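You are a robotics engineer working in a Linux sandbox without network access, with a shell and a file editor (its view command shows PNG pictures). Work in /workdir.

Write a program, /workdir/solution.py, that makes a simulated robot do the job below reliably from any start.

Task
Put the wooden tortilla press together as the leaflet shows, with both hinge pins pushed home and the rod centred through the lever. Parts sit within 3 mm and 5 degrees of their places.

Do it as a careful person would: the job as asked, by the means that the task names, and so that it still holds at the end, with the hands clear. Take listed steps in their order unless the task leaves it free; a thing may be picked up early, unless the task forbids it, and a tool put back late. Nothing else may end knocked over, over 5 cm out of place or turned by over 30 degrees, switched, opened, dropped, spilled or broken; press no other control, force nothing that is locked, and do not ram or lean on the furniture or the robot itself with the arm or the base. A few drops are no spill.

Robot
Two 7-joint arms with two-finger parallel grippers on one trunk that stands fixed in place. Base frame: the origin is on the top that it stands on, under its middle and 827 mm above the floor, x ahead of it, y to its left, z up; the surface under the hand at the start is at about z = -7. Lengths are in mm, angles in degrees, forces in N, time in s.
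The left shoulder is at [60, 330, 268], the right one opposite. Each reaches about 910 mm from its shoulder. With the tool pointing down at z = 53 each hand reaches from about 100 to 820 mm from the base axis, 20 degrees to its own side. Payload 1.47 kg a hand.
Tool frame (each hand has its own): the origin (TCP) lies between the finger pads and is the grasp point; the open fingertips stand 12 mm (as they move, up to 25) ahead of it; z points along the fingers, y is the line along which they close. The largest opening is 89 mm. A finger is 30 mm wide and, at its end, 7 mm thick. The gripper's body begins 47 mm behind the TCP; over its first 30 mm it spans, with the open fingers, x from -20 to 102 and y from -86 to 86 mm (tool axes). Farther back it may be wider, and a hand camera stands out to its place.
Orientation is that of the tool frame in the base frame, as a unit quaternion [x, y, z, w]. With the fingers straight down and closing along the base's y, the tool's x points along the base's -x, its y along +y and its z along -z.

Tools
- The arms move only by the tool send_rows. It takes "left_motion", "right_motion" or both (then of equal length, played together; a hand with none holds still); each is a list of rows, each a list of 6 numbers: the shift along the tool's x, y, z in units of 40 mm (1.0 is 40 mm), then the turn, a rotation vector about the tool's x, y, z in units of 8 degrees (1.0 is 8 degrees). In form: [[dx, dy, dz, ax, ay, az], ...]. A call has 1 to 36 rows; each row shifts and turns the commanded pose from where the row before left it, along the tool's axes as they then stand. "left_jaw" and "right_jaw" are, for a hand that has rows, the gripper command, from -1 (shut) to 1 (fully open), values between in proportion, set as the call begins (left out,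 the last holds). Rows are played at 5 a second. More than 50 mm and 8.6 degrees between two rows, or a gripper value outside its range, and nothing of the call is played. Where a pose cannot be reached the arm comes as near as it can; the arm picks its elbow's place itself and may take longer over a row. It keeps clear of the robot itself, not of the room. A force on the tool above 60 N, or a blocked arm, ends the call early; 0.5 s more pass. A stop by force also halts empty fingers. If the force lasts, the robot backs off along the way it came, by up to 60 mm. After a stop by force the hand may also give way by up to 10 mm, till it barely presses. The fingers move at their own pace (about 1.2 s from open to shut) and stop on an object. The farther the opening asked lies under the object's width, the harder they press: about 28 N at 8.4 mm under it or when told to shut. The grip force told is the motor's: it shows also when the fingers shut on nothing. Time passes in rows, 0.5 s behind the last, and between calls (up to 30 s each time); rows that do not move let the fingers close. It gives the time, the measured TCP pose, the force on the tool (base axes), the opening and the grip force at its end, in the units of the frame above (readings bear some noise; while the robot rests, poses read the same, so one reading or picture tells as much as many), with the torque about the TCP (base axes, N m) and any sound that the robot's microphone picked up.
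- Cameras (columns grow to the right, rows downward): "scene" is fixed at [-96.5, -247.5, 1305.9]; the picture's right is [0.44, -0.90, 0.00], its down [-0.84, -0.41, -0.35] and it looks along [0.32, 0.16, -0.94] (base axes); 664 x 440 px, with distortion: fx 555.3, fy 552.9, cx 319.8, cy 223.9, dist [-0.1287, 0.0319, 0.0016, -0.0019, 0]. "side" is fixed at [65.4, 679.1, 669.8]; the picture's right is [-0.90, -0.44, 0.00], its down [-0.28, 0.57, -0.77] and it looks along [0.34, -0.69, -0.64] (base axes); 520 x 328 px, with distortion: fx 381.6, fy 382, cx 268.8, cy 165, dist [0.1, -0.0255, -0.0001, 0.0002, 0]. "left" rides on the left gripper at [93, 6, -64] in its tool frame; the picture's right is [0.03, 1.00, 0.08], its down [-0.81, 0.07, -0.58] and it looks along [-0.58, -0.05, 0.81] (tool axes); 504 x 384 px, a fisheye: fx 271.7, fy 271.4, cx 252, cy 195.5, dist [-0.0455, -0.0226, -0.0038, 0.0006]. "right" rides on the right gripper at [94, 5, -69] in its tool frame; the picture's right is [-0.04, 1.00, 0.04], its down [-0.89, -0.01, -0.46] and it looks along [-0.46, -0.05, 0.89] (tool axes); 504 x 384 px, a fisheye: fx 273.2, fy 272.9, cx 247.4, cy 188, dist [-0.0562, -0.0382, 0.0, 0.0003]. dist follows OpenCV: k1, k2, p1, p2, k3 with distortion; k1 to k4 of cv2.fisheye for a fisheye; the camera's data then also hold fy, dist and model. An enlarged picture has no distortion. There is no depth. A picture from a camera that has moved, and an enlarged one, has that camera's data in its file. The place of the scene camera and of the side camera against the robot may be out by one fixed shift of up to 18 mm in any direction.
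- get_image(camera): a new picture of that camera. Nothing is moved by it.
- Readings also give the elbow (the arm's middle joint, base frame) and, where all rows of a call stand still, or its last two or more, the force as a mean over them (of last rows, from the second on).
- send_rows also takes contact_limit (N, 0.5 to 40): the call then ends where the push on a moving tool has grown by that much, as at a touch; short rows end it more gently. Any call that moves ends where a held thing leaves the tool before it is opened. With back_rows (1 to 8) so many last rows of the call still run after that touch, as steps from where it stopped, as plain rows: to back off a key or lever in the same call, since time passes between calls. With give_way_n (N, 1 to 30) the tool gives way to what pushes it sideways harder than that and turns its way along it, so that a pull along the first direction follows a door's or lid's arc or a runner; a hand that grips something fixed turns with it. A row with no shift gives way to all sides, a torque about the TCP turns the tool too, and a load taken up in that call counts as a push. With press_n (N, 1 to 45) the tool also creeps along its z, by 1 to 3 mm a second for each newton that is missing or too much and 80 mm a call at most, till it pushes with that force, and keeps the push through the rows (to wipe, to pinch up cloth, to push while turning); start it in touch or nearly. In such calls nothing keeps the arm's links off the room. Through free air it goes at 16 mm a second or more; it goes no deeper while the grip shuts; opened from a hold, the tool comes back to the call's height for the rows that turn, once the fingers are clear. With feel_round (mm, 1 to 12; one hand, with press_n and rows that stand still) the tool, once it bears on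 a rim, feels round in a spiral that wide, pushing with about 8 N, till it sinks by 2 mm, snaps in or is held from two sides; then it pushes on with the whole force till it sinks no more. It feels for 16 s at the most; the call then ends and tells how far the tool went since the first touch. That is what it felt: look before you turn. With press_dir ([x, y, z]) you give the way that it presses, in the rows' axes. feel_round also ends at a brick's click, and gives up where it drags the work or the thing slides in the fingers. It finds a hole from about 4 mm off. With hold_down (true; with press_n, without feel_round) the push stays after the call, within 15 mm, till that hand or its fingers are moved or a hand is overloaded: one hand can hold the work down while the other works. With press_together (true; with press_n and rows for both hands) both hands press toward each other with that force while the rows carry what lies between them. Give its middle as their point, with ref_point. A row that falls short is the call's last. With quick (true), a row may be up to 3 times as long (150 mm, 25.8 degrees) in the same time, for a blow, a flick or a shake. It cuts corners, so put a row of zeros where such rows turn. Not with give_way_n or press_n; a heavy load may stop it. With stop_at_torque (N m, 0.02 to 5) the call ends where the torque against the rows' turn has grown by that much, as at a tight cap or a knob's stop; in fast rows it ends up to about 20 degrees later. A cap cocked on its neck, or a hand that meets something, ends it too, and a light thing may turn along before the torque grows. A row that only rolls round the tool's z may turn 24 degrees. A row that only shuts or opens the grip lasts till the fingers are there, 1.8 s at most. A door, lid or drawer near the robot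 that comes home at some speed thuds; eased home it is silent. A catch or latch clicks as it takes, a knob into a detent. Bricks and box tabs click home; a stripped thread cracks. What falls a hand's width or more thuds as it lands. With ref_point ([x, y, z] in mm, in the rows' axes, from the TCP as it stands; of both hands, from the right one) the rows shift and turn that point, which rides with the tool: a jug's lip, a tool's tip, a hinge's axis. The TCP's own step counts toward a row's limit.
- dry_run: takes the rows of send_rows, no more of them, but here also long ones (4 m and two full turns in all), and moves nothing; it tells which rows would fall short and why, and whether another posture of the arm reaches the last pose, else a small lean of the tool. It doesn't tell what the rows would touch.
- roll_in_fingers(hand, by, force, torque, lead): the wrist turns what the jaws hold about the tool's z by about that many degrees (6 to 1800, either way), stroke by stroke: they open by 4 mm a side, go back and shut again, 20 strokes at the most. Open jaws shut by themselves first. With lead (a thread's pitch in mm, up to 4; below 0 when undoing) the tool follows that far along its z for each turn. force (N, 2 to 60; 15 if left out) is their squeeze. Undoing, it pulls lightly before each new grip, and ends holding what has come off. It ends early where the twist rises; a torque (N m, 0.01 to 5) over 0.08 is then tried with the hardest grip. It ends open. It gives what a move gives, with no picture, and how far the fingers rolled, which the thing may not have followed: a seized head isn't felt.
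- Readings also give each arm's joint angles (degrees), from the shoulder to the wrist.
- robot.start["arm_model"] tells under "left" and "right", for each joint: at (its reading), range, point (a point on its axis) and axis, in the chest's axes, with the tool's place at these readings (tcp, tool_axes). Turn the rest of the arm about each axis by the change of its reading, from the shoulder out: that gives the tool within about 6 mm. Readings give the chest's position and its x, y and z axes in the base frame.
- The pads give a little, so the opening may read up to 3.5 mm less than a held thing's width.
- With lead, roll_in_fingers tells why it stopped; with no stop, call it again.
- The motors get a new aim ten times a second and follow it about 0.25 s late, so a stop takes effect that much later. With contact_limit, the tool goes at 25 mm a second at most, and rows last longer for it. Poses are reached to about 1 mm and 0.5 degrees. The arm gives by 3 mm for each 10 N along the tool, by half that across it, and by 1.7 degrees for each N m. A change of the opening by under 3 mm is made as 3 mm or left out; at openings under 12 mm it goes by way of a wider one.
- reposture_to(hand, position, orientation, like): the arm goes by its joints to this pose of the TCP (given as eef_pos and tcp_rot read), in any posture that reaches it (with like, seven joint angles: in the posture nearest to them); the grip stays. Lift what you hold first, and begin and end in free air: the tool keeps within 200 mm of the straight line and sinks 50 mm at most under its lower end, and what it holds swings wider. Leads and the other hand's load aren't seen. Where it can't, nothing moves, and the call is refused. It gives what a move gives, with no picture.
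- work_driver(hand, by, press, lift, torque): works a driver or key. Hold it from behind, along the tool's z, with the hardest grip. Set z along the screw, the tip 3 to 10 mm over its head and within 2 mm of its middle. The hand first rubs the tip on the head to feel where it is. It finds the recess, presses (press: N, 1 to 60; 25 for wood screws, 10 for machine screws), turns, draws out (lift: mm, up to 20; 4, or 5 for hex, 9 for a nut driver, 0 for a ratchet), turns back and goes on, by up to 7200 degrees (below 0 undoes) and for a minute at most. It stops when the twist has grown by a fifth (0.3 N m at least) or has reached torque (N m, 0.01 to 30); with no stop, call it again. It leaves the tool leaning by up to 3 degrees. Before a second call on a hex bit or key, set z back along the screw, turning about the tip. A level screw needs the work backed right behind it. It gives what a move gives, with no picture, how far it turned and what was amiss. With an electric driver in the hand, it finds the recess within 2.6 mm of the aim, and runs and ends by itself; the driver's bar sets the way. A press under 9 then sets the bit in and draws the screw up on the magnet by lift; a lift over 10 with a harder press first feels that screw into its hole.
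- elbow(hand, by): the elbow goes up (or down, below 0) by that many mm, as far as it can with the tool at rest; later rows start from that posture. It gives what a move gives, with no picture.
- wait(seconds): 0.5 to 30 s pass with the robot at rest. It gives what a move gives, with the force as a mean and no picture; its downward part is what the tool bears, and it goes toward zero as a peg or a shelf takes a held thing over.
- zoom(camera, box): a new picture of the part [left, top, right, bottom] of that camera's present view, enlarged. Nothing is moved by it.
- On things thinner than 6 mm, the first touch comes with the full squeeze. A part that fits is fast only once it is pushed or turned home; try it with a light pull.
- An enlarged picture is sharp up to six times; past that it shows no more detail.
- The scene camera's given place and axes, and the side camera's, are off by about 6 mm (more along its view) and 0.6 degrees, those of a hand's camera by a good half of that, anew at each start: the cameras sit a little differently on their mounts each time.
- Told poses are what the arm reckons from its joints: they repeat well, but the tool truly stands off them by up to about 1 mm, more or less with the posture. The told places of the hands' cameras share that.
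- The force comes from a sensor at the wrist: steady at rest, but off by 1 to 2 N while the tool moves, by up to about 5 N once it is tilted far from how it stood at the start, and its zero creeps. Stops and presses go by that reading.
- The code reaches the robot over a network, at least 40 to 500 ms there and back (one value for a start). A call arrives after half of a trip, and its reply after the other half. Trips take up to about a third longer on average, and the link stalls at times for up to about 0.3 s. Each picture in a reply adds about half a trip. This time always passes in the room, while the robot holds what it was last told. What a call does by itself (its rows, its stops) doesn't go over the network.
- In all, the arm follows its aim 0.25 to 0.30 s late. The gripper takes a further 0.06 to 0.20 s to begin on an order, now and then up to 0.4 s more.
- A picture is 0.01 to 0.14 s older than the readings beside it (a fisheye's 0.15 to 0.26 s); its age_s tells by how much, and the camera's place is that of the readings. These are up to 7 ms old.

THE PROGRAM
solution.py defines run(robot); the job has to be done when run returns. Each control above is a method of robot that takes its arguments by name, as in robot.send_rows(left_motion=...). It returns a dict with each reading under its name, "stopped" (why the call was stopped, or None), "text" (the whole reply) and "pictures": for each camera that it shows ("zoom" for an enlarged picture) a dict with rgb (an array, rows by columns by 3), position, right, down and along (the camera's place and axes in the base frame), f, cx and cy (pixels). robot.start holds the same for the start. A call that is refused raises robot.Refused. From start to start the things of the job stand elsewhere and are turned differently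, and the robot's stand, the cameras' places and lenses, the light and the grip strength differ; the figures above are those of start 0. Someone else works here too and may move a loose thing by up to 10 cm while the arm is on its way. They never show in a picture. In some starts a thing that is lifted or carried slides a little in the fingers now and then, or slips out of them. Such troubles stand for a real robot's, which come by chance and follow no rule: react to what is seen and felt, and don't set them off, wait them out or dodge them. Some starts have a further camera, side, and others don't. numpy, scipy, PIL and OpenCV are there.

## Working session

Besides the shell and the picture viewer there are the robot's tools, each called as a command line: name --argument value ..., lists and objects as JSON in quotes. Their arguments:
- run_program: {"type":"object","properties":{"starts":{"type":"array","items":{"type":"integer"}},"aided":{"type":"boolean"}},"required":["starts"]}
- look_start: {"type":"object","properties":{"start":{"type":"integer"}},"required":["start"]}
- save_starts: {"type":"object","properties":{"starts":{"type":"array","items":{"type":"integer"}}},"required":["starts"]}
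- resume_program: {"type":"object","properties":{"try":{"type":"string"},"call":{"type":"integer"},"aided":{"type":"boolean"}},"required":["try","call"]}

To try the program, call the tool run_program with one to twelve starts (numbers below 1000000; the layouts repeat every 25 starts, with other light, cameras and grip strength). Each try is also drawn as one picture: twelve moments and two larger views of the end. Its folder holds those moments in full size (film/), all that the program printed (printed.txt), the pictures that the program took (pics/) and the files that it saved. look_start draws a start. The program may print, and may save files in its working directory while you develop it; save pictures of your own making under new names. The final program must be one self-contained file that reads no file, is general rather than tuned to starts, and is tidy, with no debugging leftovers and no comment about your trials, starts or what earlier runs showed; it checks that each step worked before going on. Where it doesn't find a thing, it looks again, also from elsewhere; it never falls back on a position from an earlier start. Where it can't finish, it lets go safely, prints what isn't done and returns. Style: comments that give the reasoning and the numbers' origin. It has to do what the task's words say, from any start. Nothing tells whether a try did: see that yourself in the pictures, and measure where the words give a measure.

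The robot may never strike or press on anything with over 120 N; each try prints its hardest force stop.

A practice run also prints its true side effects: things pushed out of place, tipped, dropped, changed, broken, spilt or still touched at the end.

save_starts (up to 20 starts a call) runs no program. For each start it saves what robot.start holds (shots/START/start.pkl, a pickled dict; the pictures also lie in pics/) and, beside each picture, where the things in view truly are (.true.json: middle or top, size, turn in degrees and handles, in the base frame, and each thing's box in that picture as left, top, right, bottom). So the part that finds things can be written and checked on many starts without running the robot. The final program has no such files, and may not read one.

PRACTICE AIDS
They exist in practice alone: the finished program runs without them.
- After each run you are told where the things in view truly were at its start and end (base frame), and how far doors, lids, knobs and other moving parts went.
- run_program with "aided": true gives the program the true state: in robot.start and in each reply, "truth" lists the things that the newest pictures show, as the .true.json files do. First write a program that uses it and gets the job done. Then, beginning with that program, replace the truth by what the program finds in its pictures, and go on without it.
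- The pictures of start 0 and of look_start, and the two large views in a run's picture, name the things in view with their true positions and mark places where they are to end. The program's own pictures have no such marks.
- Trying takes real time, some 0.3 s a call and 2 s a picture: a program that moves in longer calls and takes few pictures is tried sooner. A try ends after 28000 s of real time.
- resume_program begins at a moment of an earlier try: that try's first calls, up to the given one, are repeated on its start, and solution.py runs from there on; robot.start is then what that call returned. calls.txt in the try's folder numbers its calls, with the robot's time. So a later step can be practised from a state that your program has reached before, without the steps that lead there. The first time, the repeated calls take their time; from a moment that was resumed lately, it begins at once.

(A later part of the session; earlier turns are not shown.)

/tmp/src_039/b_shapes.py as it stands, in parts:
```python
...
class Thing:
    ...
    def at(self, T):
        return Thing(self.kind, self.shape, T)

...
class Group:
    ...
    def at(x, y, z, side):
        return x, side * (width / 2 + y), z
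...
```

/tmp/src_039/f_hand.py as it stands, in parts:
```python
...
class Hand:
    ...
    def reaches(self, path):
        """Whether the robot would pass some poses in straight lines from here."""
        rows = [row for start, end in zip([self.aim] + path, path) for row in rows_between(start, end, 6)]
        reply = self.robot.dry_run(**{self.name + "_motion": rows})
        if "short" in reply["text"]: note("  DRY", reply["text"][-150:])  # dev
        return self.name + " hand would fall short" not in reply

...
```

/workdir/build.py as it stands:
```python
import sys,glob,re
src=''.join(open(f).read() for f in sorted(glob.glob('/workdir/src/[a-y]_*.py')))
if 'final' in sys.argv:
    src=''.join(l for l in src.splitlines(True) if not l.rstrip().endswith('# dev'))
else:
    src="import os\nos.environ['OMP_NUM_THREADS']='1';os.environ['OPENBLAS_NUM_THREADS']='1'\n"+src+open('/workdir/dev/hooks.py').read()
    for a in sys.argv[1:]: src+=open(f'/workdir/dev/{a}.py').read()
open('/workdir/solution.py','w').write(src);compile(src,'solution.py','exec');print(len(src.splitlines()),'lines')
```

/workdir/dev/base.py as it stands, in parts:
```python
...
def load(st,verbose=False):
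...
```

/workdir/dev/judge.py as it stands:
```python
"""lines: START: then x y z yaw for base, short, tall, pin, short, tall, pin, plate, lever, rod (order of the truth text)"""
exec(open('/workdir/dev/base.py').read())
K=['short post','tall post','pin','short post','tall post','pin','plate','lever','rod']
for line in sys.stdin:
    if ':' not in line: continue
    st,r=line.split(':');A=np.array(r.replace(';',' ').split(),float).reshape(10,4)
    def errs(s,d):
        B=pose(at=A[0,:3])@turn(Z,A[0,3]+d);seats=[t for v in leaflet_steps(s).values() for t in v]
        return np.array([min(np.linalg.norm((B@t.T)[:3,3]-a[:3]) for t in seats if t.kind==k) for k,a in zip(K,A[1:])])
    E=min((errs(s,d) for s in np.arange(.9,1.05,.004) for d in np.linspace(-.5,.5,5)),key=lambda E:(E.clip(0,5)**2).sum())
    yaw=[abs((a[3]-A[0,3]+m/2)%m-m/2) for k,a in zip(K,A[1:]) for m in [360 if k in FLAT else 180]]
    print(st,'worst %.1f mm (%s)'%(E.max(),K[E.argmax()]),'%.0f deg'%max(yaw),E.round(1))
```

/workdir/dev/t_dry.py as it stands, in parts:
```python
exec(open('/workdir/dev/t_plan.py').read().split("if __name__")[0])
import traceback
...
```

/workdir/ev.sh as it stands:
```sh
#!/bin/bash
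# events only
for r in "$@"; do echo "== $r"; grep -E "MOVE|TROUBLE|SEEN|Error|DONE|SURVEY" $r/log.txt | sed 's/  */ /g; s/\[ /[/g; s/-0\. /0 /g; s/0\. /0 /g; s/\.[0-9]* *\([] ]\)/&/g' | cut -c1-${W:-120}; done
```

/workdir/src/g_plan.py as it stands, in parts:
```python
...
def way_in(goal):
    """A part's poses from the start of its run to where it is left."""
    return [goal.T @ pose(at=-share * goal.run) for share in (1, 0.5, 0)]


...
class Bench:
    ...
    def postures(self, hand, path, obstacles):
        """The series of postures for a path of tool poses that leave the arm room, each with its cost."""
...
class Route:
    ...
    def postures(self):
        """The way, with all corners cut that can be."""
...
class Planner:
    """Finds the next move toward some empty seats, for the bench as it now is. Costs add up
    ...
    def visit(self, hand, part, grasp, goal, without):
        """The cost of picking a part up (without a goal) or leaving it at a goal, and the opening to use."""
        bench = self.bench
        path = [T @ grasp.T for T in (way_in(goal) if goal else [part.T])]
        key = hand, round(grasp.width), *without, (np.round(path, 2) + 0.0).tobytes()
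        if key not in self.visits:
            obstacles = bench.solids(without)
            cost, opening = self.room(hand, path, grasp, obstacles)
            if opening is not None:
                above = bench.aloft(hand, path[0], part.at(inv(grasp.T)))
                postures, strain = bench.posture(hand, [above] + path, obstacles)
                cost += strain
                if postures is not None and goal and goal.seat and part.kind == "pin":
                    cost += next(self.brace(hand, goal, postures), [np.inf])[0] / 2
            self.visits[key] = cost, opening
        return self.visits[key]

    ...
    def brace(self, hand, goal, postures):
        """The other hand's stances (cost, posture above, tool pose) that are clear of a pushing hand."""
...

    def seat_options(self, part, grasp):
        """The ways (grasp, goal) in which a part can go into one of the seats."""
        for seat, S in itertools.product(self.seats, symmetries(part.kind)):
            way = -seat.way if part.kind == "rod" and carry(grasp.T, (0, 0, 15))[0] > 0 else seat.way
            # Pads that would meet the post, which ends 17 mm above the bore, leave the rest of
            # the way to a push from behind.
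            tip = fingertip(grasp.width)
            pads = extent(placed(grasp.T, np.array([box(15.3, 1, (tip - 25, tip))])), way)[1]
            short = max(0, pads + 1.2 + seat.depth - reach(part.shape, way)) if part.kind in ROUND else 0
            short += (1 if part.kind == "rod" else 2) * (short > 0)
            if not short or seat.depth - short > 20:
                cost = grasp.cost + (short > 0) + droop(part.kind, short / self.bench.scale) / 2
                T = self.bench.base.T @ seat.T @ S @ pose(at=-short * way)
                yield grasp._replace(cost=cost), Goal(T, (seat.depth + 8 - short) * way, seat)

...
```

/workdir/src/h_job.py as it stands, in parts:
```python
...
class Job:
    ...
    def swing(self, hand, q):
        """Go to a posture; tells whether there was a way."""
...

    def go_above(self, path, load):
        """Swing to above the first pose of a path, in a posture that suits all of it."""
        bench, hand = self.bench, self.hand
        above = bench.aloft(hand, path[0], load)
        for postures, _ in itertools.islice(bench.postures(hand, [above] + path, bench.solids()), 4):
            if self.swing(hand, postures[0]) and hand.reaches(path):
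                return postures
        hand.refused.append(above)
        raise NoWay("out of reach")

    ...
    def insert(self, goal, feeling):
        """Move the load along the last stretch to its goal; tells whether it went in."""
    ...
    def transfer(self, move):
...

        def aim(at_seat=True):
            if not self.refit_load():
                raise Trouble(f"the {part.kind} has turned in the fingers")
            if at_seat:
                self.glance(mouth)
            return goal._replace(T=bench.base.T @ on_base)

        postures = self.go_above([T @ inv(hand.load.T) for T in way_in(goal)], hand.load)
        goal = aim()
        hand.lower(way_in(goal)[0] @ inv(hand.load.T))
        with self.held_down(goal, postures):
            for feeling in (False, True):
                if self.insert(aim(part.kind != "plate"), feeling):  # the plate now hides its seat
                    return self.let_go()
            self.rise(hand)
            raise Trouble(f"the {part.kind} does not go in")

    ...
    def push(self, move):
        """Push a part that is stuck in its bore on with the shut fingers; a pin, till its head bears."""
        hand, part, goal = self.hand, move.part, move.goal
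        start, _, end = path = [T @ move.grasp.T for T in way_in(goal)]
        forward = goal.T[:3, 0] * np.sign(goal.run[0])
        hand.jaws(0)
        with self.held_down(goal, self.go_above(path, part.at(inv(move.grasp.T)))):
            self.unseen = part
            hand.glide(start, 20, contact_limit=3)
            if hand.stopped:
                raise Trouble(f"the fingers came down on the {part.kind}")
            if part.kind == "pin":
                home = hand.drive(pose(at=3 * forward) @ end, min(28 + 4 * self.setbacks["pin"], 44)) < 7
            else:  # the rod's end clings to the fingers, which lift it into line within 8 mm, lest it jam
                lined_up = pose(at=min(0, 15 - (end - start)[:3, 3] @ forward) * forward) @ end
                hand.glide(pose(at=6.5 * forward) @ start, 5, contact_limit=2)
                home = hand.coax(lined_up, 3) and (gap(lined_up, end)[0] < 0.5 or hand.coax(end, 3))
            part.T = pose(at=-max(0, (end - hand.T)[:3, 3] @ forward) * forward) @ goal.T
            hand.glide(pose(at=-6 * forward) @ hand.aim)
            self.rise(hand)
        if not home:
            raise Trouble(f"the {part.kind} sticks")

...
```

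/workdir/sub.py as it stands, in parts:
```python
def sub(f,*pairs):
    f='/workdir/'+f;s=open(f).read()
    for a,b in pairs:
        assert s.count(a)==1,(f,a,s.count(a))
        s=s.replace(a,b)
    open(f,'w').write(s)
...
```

```bash
cd /workdir && python - <<'EOF'
import sys; sys.path.insert(0,'/workdir')
from sub import *
sub('src/g_plan.py',('''                cost += strain
                if postures is not None and goal and goal.seat and part.kind == "pin":
                    cost += next(self.brace(hand, goal, postures), [np.inf])[0] / 2
''','''                cost += strain if postures is None else strain + self.bracing(hand, goal, postures)
'''),('''    def seat_options(self, part, grasp):
''','''    def bracing(self, hand, goal, postures):
        """What it costs to have the press held down, where a goal needs that."""
        needed = goal and goal.seat and goal.seat.kind == "pin"
        return next(self.brace(hand, goal, postures), [np.inf])[0] / 2 if needed else 0

    def seat_options(self, part, grasp):
'''))
sub('src/h_job.py',('''    def go_above(self, path, load):
        """Swing to above the first pose of a path, in a posture that suits all of it."""
        bench, hand = self.bench, self.hand
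''','''    def go_above(self, path, load, goal=None):
        """Swing to above the first pose of a path, in a posture that suits all of it and leaves the
        other hand room to help at the goal."""
        bench, hand, planner = self.bench, self.hand, Planner(self.bench, [])
'''),('''            if self.swing(hand, postures[0]) and hand.reaches(path):
''','''            if planner.bracing(hand, goal, postures) < np.inf and self.swing(hand, postures[0]) and hand.reaches(path):
'''),('''        postures = self.go_above([T @ inv(hand.load.T) for T in way_in(goal)], hand.load)
''','''        postures = self.go_above([T @ inv(hand.load.T) for T in way_in(goal)], hand.load, goal)
'''),('''self.go_above(path, part.at(inv(move.grasp.T)))):''','''self.go_above(path, part.at(inv(move.grasp.T)), goal)):'''))
EOF
(python dev/t_dry.py 20 5 6 7 8 > /tmp/o1 2>&1 &  python dev/t_dry.py 10 12 13 14 > /tmp/o2 2>&1; wait); cat /tmp/o1 /tmp/o2
```

```text
start 20
      route took 210
      route took 105
   undone [] 101s routes 123 10s max 4.2s legs [ 0 96 13 12  0  0  2] shR0 shL3 plR3 piL6 piR2 piR10s piL6 piL3 taL1 taL2 leL1 roL5 roL0
start 5
   undone [] 61s routes 120 3s max 0.2s legs [ 0 95 17  8] shR1 shL2 plR3 piL5 piL1 piR5 piR0 taR1 taL3 leL1 roL5 roL0
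start 6
   undone [] 71s routes 122 2s max 0.2s legs [  0 103  15   4] shR1 shR1 plR1 piL5 piL1 piR10s piR4 piR2 taR1 taL3 leL2 roL5 roL1
start 7
   undone [] 60s routes 117 3s max 0.2s legs [ 0 96 15  6] shR0 shR2 plR2 piR4 piR1 piL5 piL1 taL1 taR3 leL2 roL5 roL0
start 8
   undone [] 78s routes 123 3s max 0.2s legs [  0 101  14   8] shR1 shR3 plR1 piR5 piR1 piL6 piL2 taL1 taL10s taR6 leL2 roL5 roL0
start 10
   undone [] 66s routes 118 3s max 0.2s legs [ 0 97 13  8] shR1 shR2 plR1 piR4 piR1 piL4 piL1 taL1 taR2 leR2 roL6 roL1
start 12
    hidden tall post 0.4
   undone [] 72s routes 126 3s max 0.2s legs [  0 103  13  10] shL3 shL12s shL5 plL2 piR4 piR0 piL5 piL1 taR2 taR2 leL2 roL6 roL0
start 13
    hidden pin 1.0
   undone [] 55s routes 117 3s max 0.2s legs [ 0 93 16  8] shR1 shR1 plR1 piL4 piL1 piR5 piR1 taR1 taL3 leL1 roL5 roL1
start 14
   undone [] 57s routes 113 2s max 0.2s legs [ 0 96 12  5] shR1 shR1 plR3 piR4 piR1 piL5 piL2 taL1 taL2 leL1 roL5 roL0
```

```bash
cd /workdir && awk 'length>120 && !/# dev$/' src/*.py; python build.py && rm -rf /tmp/src_040 && cp -r src /tmp/src_040; du -sh runs; df -h /workdir | tail -1
```

```text
2631 lines
17G	runs
/dev/vda        252G   19G   63G  23% /
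```

run_program --starts '[147,197,145,161,159,152,153,154,156,158,162,163]'

```text
start 147: the program ran to its end; ended at 1226 s after 821 calls; force stops 0; side effects: none; picture: runs/041_start147/film.png
truly, at the start (base frame, mm): press base middle [389.0, -37.0, 16.0], turned -98.0 degrees; short hinge post middle [552.0, -147.0, 15.0], turned -27.0 degrees; tall lever post middle [224.0, -43.0, 36.0], turned -145.0 degrees; hinge pin middle [558.0, 136.0, 9.0], turned -138.0 degrees; short hinge post middle [394.0, -395.0, 25.0], turned 82.0 degrees; tall lever post middle [234.0, -196.0, 46.0], turned 33.0 degrees; hinge pin middle [158.0, -329.0, 0.0], turned 97.0 degrees; pressing plate middle [344.0, 206.0, 24.0], turned 20.0 degrees; press lever middle [372.0, -195.0, 13.0], turned -113.0 degrees; lever rod middle [240.0, -280.0, 15.0], turned 82.0 degrees; tortilla press board middle [398.0, -39.0, 5.0], turned -98.0 degrees; tortilla press leaflet middle [705.0, 12.0, 125.0], turned -92.0 degrees
truly, at the end (base frame, mm): press base middle [390.0, -38.0, 16.0], turned -98.0 degrees; short hinge post middle [502.0, 11.0, 36.0], turned 83.0 degrees; tall lever post middle [282.0, -45.0, 57.0], turned 82.0 degrees; hinge pin middle [484.0, -114.0, 43.0], turned -98.0 degrees; short hinge post middle [484.0, -117.0, 36.0], turned -98.0 degrees; tall lever post middle [288.0, -3.0, 57.0], turned 82.0 degrees; hinge pin middle [501.0, 8.0, 43.0], turned 83.0 degrees; pressing plate middle [407.0, -41.0, 52.0], turned -98.0 degrees; press lever middle [389.0, -39.0, 85.0], turned -98.0 degrees; lever rod middle [285.0, -24.0, 84.0], turned -98.0 degrees

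start 197: the program ran to its end; ended at 1271 s after 735 calls; force stops 0; side effects: none; picture: runs/041_start197/film.png
truly, at the start (base frame, mm): press base middle [389.0, -37.0, 16.0], turned -98.0 degrees; short hinge post middle [552.0, -147.0, 15.0], turned -27.0 degrees; tall lever post middle [224.0, -43.0, 36.0], turned -145.0 degrees; hinge pin middle [558.0, 136.0, 9.0], turned -138.0 degrees; short hinge post middle [394.0, -395.0, 25.0], turned 82.0 degrees; tall lever post middle [234.0, -196.0, 46.0], turned 33.0 degrees; hinge pin middle [175.0, -333.0, 0.0], turned 84.0 degrees; pressing plate middle [344.0, 206.0, 24.0], turned 20.0 degrees; press lever middle [372.0, -195.0, 13.0], turned -113.0 degrees; lever rod middle [240.0, -280.0, 15.0], turned 82.0 degrees; tortilla press board middle [398.0, -39.0, 5.0], turned -98.0 degrees; tortilla press leaflet middle [705.0, 12.0, 125.0], turned -92.0 degrees
truly, at the end (base frame, mm): press base middle [389.0, -39.0, 16.0], turned -98.0 degrees; short hinge post middle [502.0, 9.0, 36.0], turned -97.0 degrees; tall lever post middle [287.0, -3.0, 57.0], turned -98.0 degrees; hinge pin middle [501.0, 7.0, 43.0], turned 82.0 degrees; short hinge post middle [483.0, -118.0, 36.0], turned 82.0 degrees; tall lever post middle [281.0, -46.0, 57.0], turned 82.0 degrees; hinge pin middle [483.0, -116.0, 43.0], turned -98.0 degrees; pressing plate middle [407.0, -42.0, 52.0], turned -98.0 degrees; press lever middle [388.0, -40.0, 85.0], turned -98.0 degrees; lever rod middle [285.0, -25.0, 84.0], turned -98.0 degrees

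start 145: the program ran to its end; ended at 1336 s after 772 calls; force stops 0; side effects: none; picture: runs/041_start145/film.png
truly, at the start (base frame, mm): press base middle [318.0, 37.0, 23.0], turned 104.0 degrees; short hinge post middle [514.0, 12.0, 22.0], turned -148.0 degrees; tall lever post middle [528.0, -215.0, 44.0], turned -142.0 degrees; hinge pin middle [481.0, 398.0, 11.0], turned -128.0 degrees; short hinge post middle [289.0, -295.0, 32.0], turned -105.0 degrees; tall lever post middle [198.0, -269.0, 53.0], turned 122.0 degrees; hinge pin middle [419.0, -245.0, 15.0], turned -86.0 degrees; pressing plate middle [285.0, 268.0, 31.0], turned 41.0 degrees; press lever middle [348.0, -143.0, 19.0], turned 93.0 degrees; lever rod middle [229.0, -250.0, 22.0], turned -86.0 degrees; tortilla press leaflet middle [654.0, 88.0, 131.0], turned -86.0 degrees; tortilla press board middle [338.0, 32.0, 11.0], turned -86.0 degrees
truly, at the end (base frame, mm): press base middle [318.0, 36.0, 23.0], turned 104.0 degrees; short hinge post middle [196.0, 75.0, 44.0], turned -76.0 degrees; tall lever post middle [420.0, 84.0, 65.0], turned -76.0 degrees; hinge pin middle [198.0, 72.0, 50.0], turned 104.0 degrees; short hinge post middle [229.0, -55.0, 44.0], turned 104.0 degrees; tall lever post middle [430.0, 41.0, 65.0], turned 104.0 degrees; hinge pin middle [229.0, -52.0, 50.0], turned -76.0 degrees; pressing plate middle [300.0, 32.0, 60.0], turned 104.0 degrees; press lever middle [319.0, 37.0, 94.0], turned 103.0 degrees; lever rod middle [425.0, 63.0, 93.0], turned -76.0 degrees

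start 161: the program ran to its end; ended at 1154 s after 774 calls; force stops 0; side effects: none; picture: runs/041_start161/film.png
truly, at the start (base frame, mm): press base middle [331.0, 29.0, 13.0], turned -88.0 degrees; short hinge post middle [265.0, -251.0, 22.0], turned 47.0 degrees; tall lever post middle [416.0, -315.0, 42.0], turned -117.0 degrees; hinge pin middle [468.0, 175.0, 4.0], turned -136.0 degrees; short hinge post middle [505.0, -28.0, 12.0], turned 114.0 degrees; tall lever post middle [326.0, -262.0, 42.0], turned -127.0 degrees; hinge pin middle [176.0, -331.0, -3.0], turned 62.0 degrees; pressing plate middle [230.0, 263.0, 21.0], turned 11.0 degrees; press lever middle [355.0, -101.0, 10.0], turned 99.0 degrees; lever rod middle [230.0, -245.0, 12.0], turned -86.0 degrees; tortilla press board middle [329.0, 23.0, 2.0], turned -86.0 degrees; tortilla press leaflet middle [688.0, -17.0, 123.0], turned -74.0 degrees
truly, at the end (base frame, mm): press base middle [333.0, 29.0, 13.0], turned -88.0 degrees; short hinge post middle [437.0, -30.0, 33.0], turned 92.0 degrees; tall lever post middle [228.0, 46.0, 53.0], turned 92.0 degrees; hinge pin middle [436.0, -27.0, 39.0], turned -88.0 degrees; short hinge post middle [432.0, 96.0, 33.0], turned -87.0 degrees; tall lever post middle [230.0, 4.0, 53.0], turned -87.0 degrees; hinge pin middle [432.0, 94.0, 39.0], turned 93.0 degrees; pressing plate middle [350.0, 29.0, 49.0], turned -88.0 degrees; press lever middle [331.0, 29.0, 80.0], turned -87.0 degrees; lever rod middle [228.0, 24.0, 80.0], turned -88.0 degrees

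start 159: the simulator could not run this start; take another

start 152: the program ran to its end; ended at 1539 s after 865 calls; force stops 0; side effects: none; picture: runs/041_start152/film.png
truly, at the start (base frame, mm): press base middle [353.0, 132.0, 19.0], turned 99.0 degrees; short hinge post middle [426.0, -49.0, 27.0], turned -31.0 degrees; tall lever post middle [358.0, -342.0, 48.0], turned -56.0 degrees; hinge pin middle [469.0, 345.0, 8.0], turned -173.0 degrees; short hinge post middle [370.0, -224.0, 27.0], turned 92.0 degrees; tall lever post middle [444.0, -249.0, 48.0], turned -39.0 degrees; hinge pin middle [287.0, -334.0, 11.0], turned -129.0 degrees; pressing plate middle [302.0, 346.0, 26.0], turned -179.0 degrees; press lever middle [298.0, -88.0, 15.0], turned -39.0 degrees; lever rod middle [236.0, -250.0, 18.0], turned -84.0 degrees; tortilla press board middle [332.0, 26.0, 7.0], turned -84.0 degrees; tortilla press leaflet middle [649.0, 68.0, 128.0], turned -87.0 degrees
truly, at the end (base frame, mm): press base middle [353.0, 131.0, 19.0], turned 99.0 degrees; short hinge post middle [240.0, 178.0, 39.0], turned -83.0 degrees; tall lever post middle [454.0, 170.0, 60.0], turned -81.0 degrees; hinge pin middle [260.0, 54.0, 45.0], turned -79.0 degrees; short hinge post middle [260.0, 51.0, 39.0], turned 101.0 degrees; tall lever post middle [461.0, 127.0, 60.0], turned 99.0 degrees; hinge pin middle [240.0, 176.0, 45.0], turned 97.0 degrees; pressing plate middle [333.0, 128.0, 55.0], turned 99.0 degrees; press lever middle [352.0, 132.0, 87.0], turned 99.0 degrees; lever rod middle [457.0, 148.0, 86.0], turned 99.0 degrees

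start 153: the program ran to its end; ended at 1531 s after 743 calls; force stops 0; side effects: none; picture: runs/041_start153/film.png
truly, at the start (base frame, mm): press base middle [369.0, 65.0, 20.0], turned -82.0 degrees; short hinge post middle [289.0, -325.0, 28.0], turned -163.0 degrees; tall lever post middle [350.0, -277.0, 50.0], turned -170.0 degrees; hinge pin middle [434.0, 351.0, 12.0], turned -90.0 degrees; short hinge post middle [522.0, -304.0, 28.0], turned 20.0 degrees; tall lever post middle [571.0, -294.0, 5.0], turned 125.0 degrees; hinge pin middle [466.0, -229.0, 12.0], turned 138.0 degrees; pressing plate middle [235.0, 284.0, 27.0], turned 95.0 degrees; press lever middle [395.0, -95.0, 16.0], turned 105.0 degrees; lever rod middle [244.0, -250.0, 18.0], turned -84.0 degrees; tortilla press board middle [341.0, 35.0, 7.0], turned -84.0 degrees; tortilla press leaflet middle [691.0, -37.0, 128.0], turned -86.0 degrees
truly, at the end (base frame, mm): press base middle [370.0, 68.0, 20.0], turned -82.0 degrees; short hinge post middle [466.0, 150.0, 40.0], turned 98.0 degrees; tall lever post middle [258.0, 75.0, 61.0], turned -82.0 degrees; hinge pin middle [466.0, 147.0, 47.0], turned 98.0 degrees; short hinge post middle [485.0, 18.0, 40.0], turned -82.0 degrees; tall lever post middle [265.0, 31.0, 61.0], turned 98.0 degrees; hinge pin middle [485.0, 21.0, 47.0], turned -82.0 degrees; pressing plate middle [388.0, 71.0, 57.0], turned -82.0 degrees; press lever middle [369.0, 69.0, 90.0], turned -82.0 degrees; lever rod middle [262.0, 53.0, 89.0], turned -82.0 degrees
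truly, parts that move: mill setting screw turns from 0 (shut) to 180 (open) degrees: 14.7 at the start, 14.7 to 14.7 on the way, 14.7 at the end

start 154: the program ran to its end; ended at 3016 s after 2023 calls; force stops 0; side effects: none; picture: runs/041_start154/film.png
truly, at the start (base frame, mm): press base middle [364.0, 5.0, 22.0], turned -95.0 degrees; short hinge post middle [449.0, -196.0, 30.0], turned -54.0 degrees; tall lever post middle [545.0, 23.0, 42.0], turned -114.0 degrees; hinge pin middle [565.0, 245.0, 5.0], turned -84.0 degrees; short hinge post middle [293.0, -211.0, 30.0], turned -88.0 degrees; tall lever post middle [129.0, -126.0, 8.0], turned -104.0 degrees; hinge pin middle [422.0, -366.0, 12.0], turned -56.0 degrees; pressing plate middle [349.0, 267.0, 29.0], turned 68.0 degrees; press lever middle [502.0, -293.0, 18.0], turned -7.0 degrees; lever rod middle [230.0, -247.0, 21.0], turned 85.0 degrees; tortilla press board middle [374.0, 4.0, 10.0], turned -95.0 degrees; tortilla press leaflet middle [682.0, -135.0, 131.0], turned -96.0 degrees
truly, at the end (base frame, mm): press base middle [364.0, 4.0, 22.0], turned -95.0 degrees; short hinge post middle [473.0, 58.0, 42.0], turned 85.0 degrees; tall lever post middle [545.0, 23.0, 42.0], turned -114.0 degrees; hinge pin middle [473.0, 56.0, 48.0], turned 85.0 degrees; short hinge post middle [461.0, -69.0, 42.0], turned -95.0 degrees; tall lever post middle [129.0, -126.0, 8.0], turned -104.0 degrees; hinge pin middle [422.0, -366.0, 12.0], turned -56.0 degrees; pressing plate middle [383.0, 3.0, 58.0], turned -96.0 degrees; press lever middle [502.0, -293.0, 18.0], turned -7.0 degrees; lever rod middle [230.0, -247.0, 21.0], turned 85.0 degrees
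Gave up: the pin is not where it was
Not done: hinge pins pushed home; tall posts in the close-set mortises; lever between the tall posts; rod centred through the lever

start 156: the program ran to its end; ended at 1183 s after 771 calls; force stops 0; side effects: none; picture: runs/041_start156/film.png
truly, at the start (base frame, mm): press base middle [346.0, -65.0, 14.0], turned -98.0 degrees; short hinge post middle [521.0, -417.0, 13.0], turned -138.0 degrees; tall lever post middle [193.0, -264.0, 33.0], turned 85.0 degrees; hinge pin middle [563.0, 271.0, 5.0], turned -158.0 degrees; short hinge post middle [522.0, -144.0, 22.0], turned -1.0 degrees; tall lever post middle [439.0, -267.0, 42.0], turned 80.0 degrees; hinge pin middle [416.0, -333.0, 6.0], turned 151.0 degrees; pressing plate middle [343.0, 210.0, 21.0], turned 12.0 degrees; press lever middle [379.0, -205.0, 10.0], turned 86.0 degrees; lever rod middle [241.0, -299.0, 12.0], turned 84.0 degrees; tortilla press board middle [386.0, -52.0, 2.0], turned -96.0 degrees; tortilla press leaflet middle [738.0, 3.0, 123.0], turned -106.0 degrees
truly, at the end (base frame, mm): press base middle [347.0, -64.0, 14.0], turned -98.0 degrees; short hinge post middle [439.0, -141.0, 33.0], turned -99.0 degrees; tall lever post middle [242.0, -70.0, 53.0], turned 82.0 degrees; hinge pin middle [456.0, -19.0, 40.0], turned 82.0 degrees; short hinge post middle [457.0, -16.0, 33.0], turned -98.0 degrees; tall lever post middle [247.0, -29.0, 53.0], turned 82.0 degrees; hinge pin middle [439.0, -138.0, 40.0], turned -99.0 degrees; pressing plate middle [365.0, -67.0, 49.0], turned -98.0 degrees; press lever middle [346.0, -65.0, 80.0], turned -99.0 degrees; lever rod middle [245.0, -49.0, 80.0], turned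 -98.0 degrees

start 158: the program ran to its end; ended at 1560 s after 1008 calls; force stops 0; side effects: none; picture: runs/041_start158/film.png
truly, at the start (base frame, mm): press base middle [398.0, 57.0, 23.0], turned 104.0 degrees; short hinge post middle [249.0, -346.0, 32.0], turned 78.0 degrees; tall lever post middle [569.0, -165.0, 9.0], turned 57.0 degrees; hinge pin middle [497.0, 226.0, 13.0], turned -151.0 degrees; short hinge post middle [406.0, -347.0, 32.0], turned -143.0 degrees; tall lever post middle [421.0, -233.0, 52.0], turned -132.0 degrees; hinge pin middle [462.0, -123.0, 16.0], turned -3.0 degrees; pressing plate middle [337.0, 249.0, 31.0], turned 87.0 degrees; press lever middle [290.0, -122.0, 19.0], turned 59.0 degrees; lever rod middle [254.0, -260.0, 22.0], turned 94.0 degrees; tortilla press leaflet middle [690.0, 66.0, 132.0], turned -82.0 degrees; tortilla press board middle [357.0, 11.0, 11.0], turned -86.0 degrees
truly, at the end (base frame, mm): press base middle [398.0, 58.0, 23.0], turned 104.0 degrees; short hinge post middle [313.0, -30.0, 43.0], turned 104.0 degrees; tall lever post middle [495.0, 104.0, 64.0], turned 104.0 degrees; hinge pin middle [283.0, 92.0, 50.0], turned 104.0 degrees; short hinge post middle [282.0, 95.0, 43.0], turned -77.0 degrees; tall lever post middle [505.0, 63.0, 64.0], turned -76.0 degrees; hinge pin middle [312.0, -27.0, 50.0], turned -76.0 degrees; pressing plate middle [381.0, 53.0, 59.0], turned 104.0 degrees; press lever middle [400.0, 58.0, 91.0], turned 104.0 degrees; lever rod middle [500.0, 85.0, 90.0], turned 104.0 degrees

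start 162: the program ran to its end; ended at 1403 s after 870 calls; force stops 0; side effects: none; picture: runs/041_start162/film.png
truly, at the start (base frame, mm): press base middle [368.0, 1.0, 21.0], turned -76.0 degrees; short hinge post middle [250.0, -358.0, 30.0], turned -75.0 degrees; tall lever post middle [542.0, -304.0, 42.0], turned 14.0 degrees; hinge pin middle [439.0, 143.0, 14.0], turned -176.0 degrees; short hinge post middle [552.0, -82.0, 9.0], turned -159.0 degrees; tall lever post middle [338.0, -358.0, 52.0], turned 161.0 degrees; hinge pin middle [418.0, -359.0, 14.0], turned -100.0 degrees; pressing plate middle [398.0, 278.0, 29.0], turned -175.0 degrees; press lever middle [298.0, -173.0, 17.0], turned 97.0 degrees; lever rod middle [241.0, -273.0, 20.0], turned -89.0 degrees; tortilla press leaflet middle [675.0, 11.0, 129.0], turned -91.0 degrees; tortilla press board middle [363.0, 3.0, 9.0], turned -89.0 degrees
truly, at the end (base frame, mm): press base middle [373.0, 1.0, 21.0], turned -76.0 degrees; short hinge post middle [461.0, 91.0, 42.0], turned -76.0 degrees; tall lever post middle [260.0, -4.0, 63.0], turned 104.0 degrees; hinge pin middle [462.0, 88.0, 49.0], turned 104.0 degrees; short hinge post middle [493.0, -38.0, 42.0], turned -76.0 degrees; tall lever post middle [272.0, -47.0, 63.0], turned -76.0 degrees; hinge pin middle [491.0, -35.0, 49.0], turned -76.0 degrees; pressing plate middle [390.0, 5.0, 58.0], turned -76.0 degrees; press lever middle [372.0, 0.0, 92.0], turned -77.0 degrees; lever rod middle [266.0, -26.0, 91.0], turned -76.0 degrees

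start 163: the program ran to its end; ended at 1021 s after 688 calls; force stops 0; side effects: none; picture: runs/041_start163/film.png
truly, at the start (base frame, mm): press base middle [346.0, -5.0, 15.0], turned -86.0 degrees; short hinge post middle [484.0, -235.0, 24.0], turned -82.0 degrees; tall lever post middle [478.0, -176.0, 46.0], turned 58.0 degrees; hinge pin middle [402.0, 268.0, 7.0], turned 14.0 degrees; short hinge post middle [407.0, -358.0, 24.0], turned 111.0 degrees; tall lever post middle [219.0, -312.0, 46.0], turned 132.0 degrees; hinge pin middle [361.0, -362.0, 7.0], turned -105.0 degrees; pressing plate middle [264.0, 234.0, 23.0], turned -14.0 degrees; press lever middle [305.0, -169.0, 11.0], turned 74.0 degrees; lever rod middle [245.0, -290.0, 14.0], turned -86.0 degrees; tortilla press board middle [356.0, -4.0, 3.0], turned -86.0 degrees; tortilla press leaflet middle [670.0, 2.0, 123.0], turned -87.0 degrees
truly, at the end (base frame, mm): press base middle [347.0, -5.0, 15.0], turned -86.0 degrees; short hinge post middle [452.0, 69.0, 36.0], turned -86.0 degrees; tall lever post middle [237.0, -35.0, 58.0], turned 94.0 degrees; hinge pin middle [452.0, 66.0, 43.0], turned 94.0 degrees; short hinge post middle [460.0, -66.0, 36.0], turned 94.0 degrees; tall lever post middle [234.0, 11.0, 58.0], turned 94.0 degrees; hinge pin middle [460.0, -63.0, 43.0], turned -86.0 degrees; pressing plate middle [366.0, -4.0, 53.0], turned -87.0 degrees; press lever middle [345.0, -6.0, 86.0], turned -86.0 degrees; lever rod middle [235.0, -11.0, 86.0], turned -86.0 degrees
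```

```bash
cd /workdir; python dev/judge.py <<'EOF'
147: 390 -38 16 -98;502 11 36 83;282 -45 57 82;484 -114 43 -98;484 -117 36 -98;288 -3 57 82;501 8 43 83;407 -41 52 -98;389 -39 85 -98;285 -24 84 -98
197: 389 -39 16 -98;502 9 36 -97;287 -3 57 -98;501 7 43 82;483 -118 36 82;281 -46 57 82;483 -116 43 -98;407 -42 52 -98;388 -40 85 -98;285 -25 84 -98
145: 318 36 23 104;196 75 44 -76;420 84 65 -76;198 72 50 104;229 -55 44 104;430 41 65 104;229 -52 50 -76;300 32 60 104;319 37 94 103;425 63 93 -76
161: 333 29 13 -88;437 -30 33 92;228 46 53 92;436 -27 39 -88;432 96 33 -87;230 4 53 -87;432 94 39 93;350 29 49 -88;331 29 80 -87;228 24 80 -88
152: 353 131 19 99;240 178 39 -83;454 170 60 -81;260 54 45 -79;260 51 39 101;461 127 60 99;240 176 45 97;333 128 55 99;352 132 87 99;457 148 86 99
153: 370 68 20 -82;466 150 40 98;258 75 61 -82;466 147 47 98;485 18 40 -82;265 31 61 98;485 21 47 -82;388 71 57 -82;369 69 90 -82;262 53 89 -82
156: 347 -64 14 -98;439 -141 33 -99;242 -70 53 82;456 -19 40 82;457 -16 33 -98;247 -29 53 82;439 -138 40 -99;365 -67 49 -98;346 -65 80 -99;245 -49 80 -98
158: 398 58 23 104;313 -30 43 104;495 104 64 104;283 92 50 104;282 95 43 -77;505 63 64 -76;312 -27 50 -76;381 53 59 104;400 58 91 104;500 85 90 104
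162: 373 1 21 -76;461 91 42 -76;260 -4 63 104;462 88 49 104;493 -38 42 -76;272 -47 63 -76;491 -35 49 -76;390 5 58 -76;372 0 92 -77;266 -26 91 -76
163: 347 -5 15 -86;452 69 36 -86;237 -35 58 94;452 66 43 94;460 -66 36 94;234 11 58 94;460 -63 43 -86;366 -4 53 -87;345 -6 86 -86;235 -11 86 -86
EOF
W=150 bash ev.sh runs/041_start154; grep -c TROUBLE runs/041_*/log.txt
```

```text
147 worst 1.8 mm (plate) 1 deg [0.3 0.7 1.5 1.  1.1 0.9 1.8 1.7 0.8]
197 worst 1.7 mm (pin) 1 deg [0.8 0.6 0.7 0.5 0.9 1.7 0.9 1.6 1.7]
145 worst 1.4 mm (plate) 1 deg [1.1 0.9 1.2 0.4 0.2 1.2 1.4 1.  1. ]
161 worst 1.9 mm (plate) 1 deg [0.8 0.8 1.4 0.8 0.5 1.6 1.9 0.6 1.9]
152 worst 2.8 mm (lever) 2 deg [0.5 0.9 0.7 0.4 0.5 1.8 1.3 2.8 1.2]
153 worst 2.1 mm (pin) 0 deg [1.5 1.5 2.1 0.9 1.  0.7 1.4 1.4 1.4]
156 worst 1.4 mm (lever) 1 deg [0.7 0.6 0.9 0.9 1.3 0.7 0.5 1.4 0.5]
158 worst 1.4 mm (rod) 1 deg [0.5 0.9 1.1 0.8 0.7 0.8 1.4 0.6 1.4]
162 worst 2.2 mm (plate) 1 deg [1.1 1.7 0.9 0.8 0.5 1.8 2.2 1.2 1.4]
163 worst 1.5 mm (rod) 1 deg [0.3 0.9 0.7 0.7 0.8 0.9 1.  1.  1.5]
== runs/041_start154
 304 SURVEY 2 missing ['pin']
1064 SURVEY 4 missing ['pin']
1066 MOVE short post left 0.84 [448.49 -196.6 55.43] -> [472.41 59.01 41.17] True lean 0 0 [0 0 24.75] [0 1. -0.] 38.4688
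1175 SEEN short post [0.27 0 0.48]
1175 MOVE short post left 0.62 [291.88 -211.26 55.69] -> [461.23 -66.95 41.07] True lean 0 0 [0 0 24.75] [0 1. -0.] 38.4688
1262 SEEN short post [0.17 0 0.17]
1262 MOVE plate left 2.32 [367.13 262.67 60.92] -> [382.31 3.43 57.33] True lean 15 15 [3.68 -19.19 32.24] [0.97 0 -0.26] 42.2136
1361 SEEN plate [1.01 0 0.29]
1368 MOVE pin left 6.52 [573.63 217.31 32.45] -> [471.92 56.76 48.3 ] True lean 16 0 [-31.4 -6.23 23.24] [-1. 0 -0.] 32.851600000000005
1537 SEEN pin [0.68 0 0 ]
1537 TROUBLE Lost('a pin is nowhere to be seen')
1756 SURVEY 2 missing ['pin']
2061 SURVEY 4 missing []
2072 MOVE pin right 5.32 [512.1 -172.07 55.21] -> [459.04 -84.98 47.82] True lean 15 30 [-24.1 0 21.7] [-0.87 0 -0.5 ] 32.851600000000005
2140 TROUBLE Lost('the pin is not where it was')
2351 SURVEY 2 missing ['pin']
2575 SURVEY 4 missing ['pin']
2575 TROUBLE Lost('a pin is nowhere to be seen')
2773 SURVEY 2 missing ['pin']
2999 SURVEY 4 missing ['pin']
3031 SEEN finally short post [0.62 0 0.36]
3032 SEEN finally short post [0.52 0 0.19]
3033 SEEN finally plate [0.6 0 0.52]
3033 SEEN finally pin [0.18 0 0 ]
3033 TROUBLE Lost('a pin is nowhere to be seen')
3212 SURVEY 2 missing ['pin']
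3427 SURVEY 4 missing []
3429 MOVE pin right 4.31 [510.65 -173.07 58.74] -> [459.38 -84.49 47.81] True lean 12 30 [-24.1 0 21.7] [0.87 0 0.5 ] 32.851600000000005
3461 TROUBLE Lost('the pin is not where it was')
3645 SURVEY 2 missing ['pin']
3872 SURVEY 4 missing ['pin']
3872 TROUBLE Lost('a pin is nowhere to be seen')
4073 SURVEY 2 missing ['pin']
4291 SURVEY 4 missing ['pin']
4326 SEEN finally short post [0.67 0 0.34]
4326 SEEN finally short post [0.53 0 0.17]
4327 SEEN finally plate [0.47 0 0.55]
4327 SEEN finally pin [0.2 0 0.03]
4327 TROUBLE Lost('a pin is nowhere to be seen')
4511 SURVEY 2 missing ['pin']
4726 SURVEY 4 missing []
4728 MOVE pin right 5.86 [516.6 -166.27 55.04] -> [459.56 -83.5 47.86] True lean 44 17 [-20.62 -2.96 22.5 ] [0.97 -0.03 0.26] 32.851600000000005
4759 TROUBLE Lost('the pin is not where it was')
4942 SURVEY 2 missing ['pin']
5149 SURVEY 4 missing ['pin']
5149 TROUBLE Lost('a pin is nowhere to be seen')
5344 SURVEY 2 missing ['pin']
5572 SURVEY 4 missing []
5610 SEEN finally short post [0.59 0 0.27]
5610 SEEN finally short post [0.55 0 0.35]
5611 SEEN finally plate [0.37 0 0.54]
5611 SEEN finally pin [0.13 0 0.08]
5613 MOVE pin right 5.02 [512.26 -172.34 57.38] -> [459.76 -85.21 47.21] True lean 12 41 [-24.1 0 21.7] [0.87 0 0.5 ] 32.851600000000005
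5633 TROUBLE Lost('the pin is not where it was')
5826 SURVEY 2 missing ['pin']
6039 SURVEY 4 missing []
6041 MOVE pin right 5.75 [512.18 -164.77 55.68] -> [459.58 -83.46 48.04] True lean 46 27 [-20.62 2.96 22.5 ] [0.97 0.03 0.26] 32.851600000000005
6074 TROUBLE Lost('the pin is not where it was')
6080 DONE ['hinge pins pushed home', 'tall posts in the close-set mortises', 'lever between the tall posts', 'rod centred through the lever']
runs/041_start145/log.txt:2
runs/041_start147/log.txt:3
runs/041_start152/log.txt:2
runs/041_start153/log.txt:0
runs/041_start154/log.txt:11
runs/041_start156/log.txt:2
runs/041_start158/log.txt:3
runs/041_start161/log.txt:1
runs/041_start162/log.txt:2
runs/041_start163/log.txt:0
runs/041_start197/log.txt:2
```

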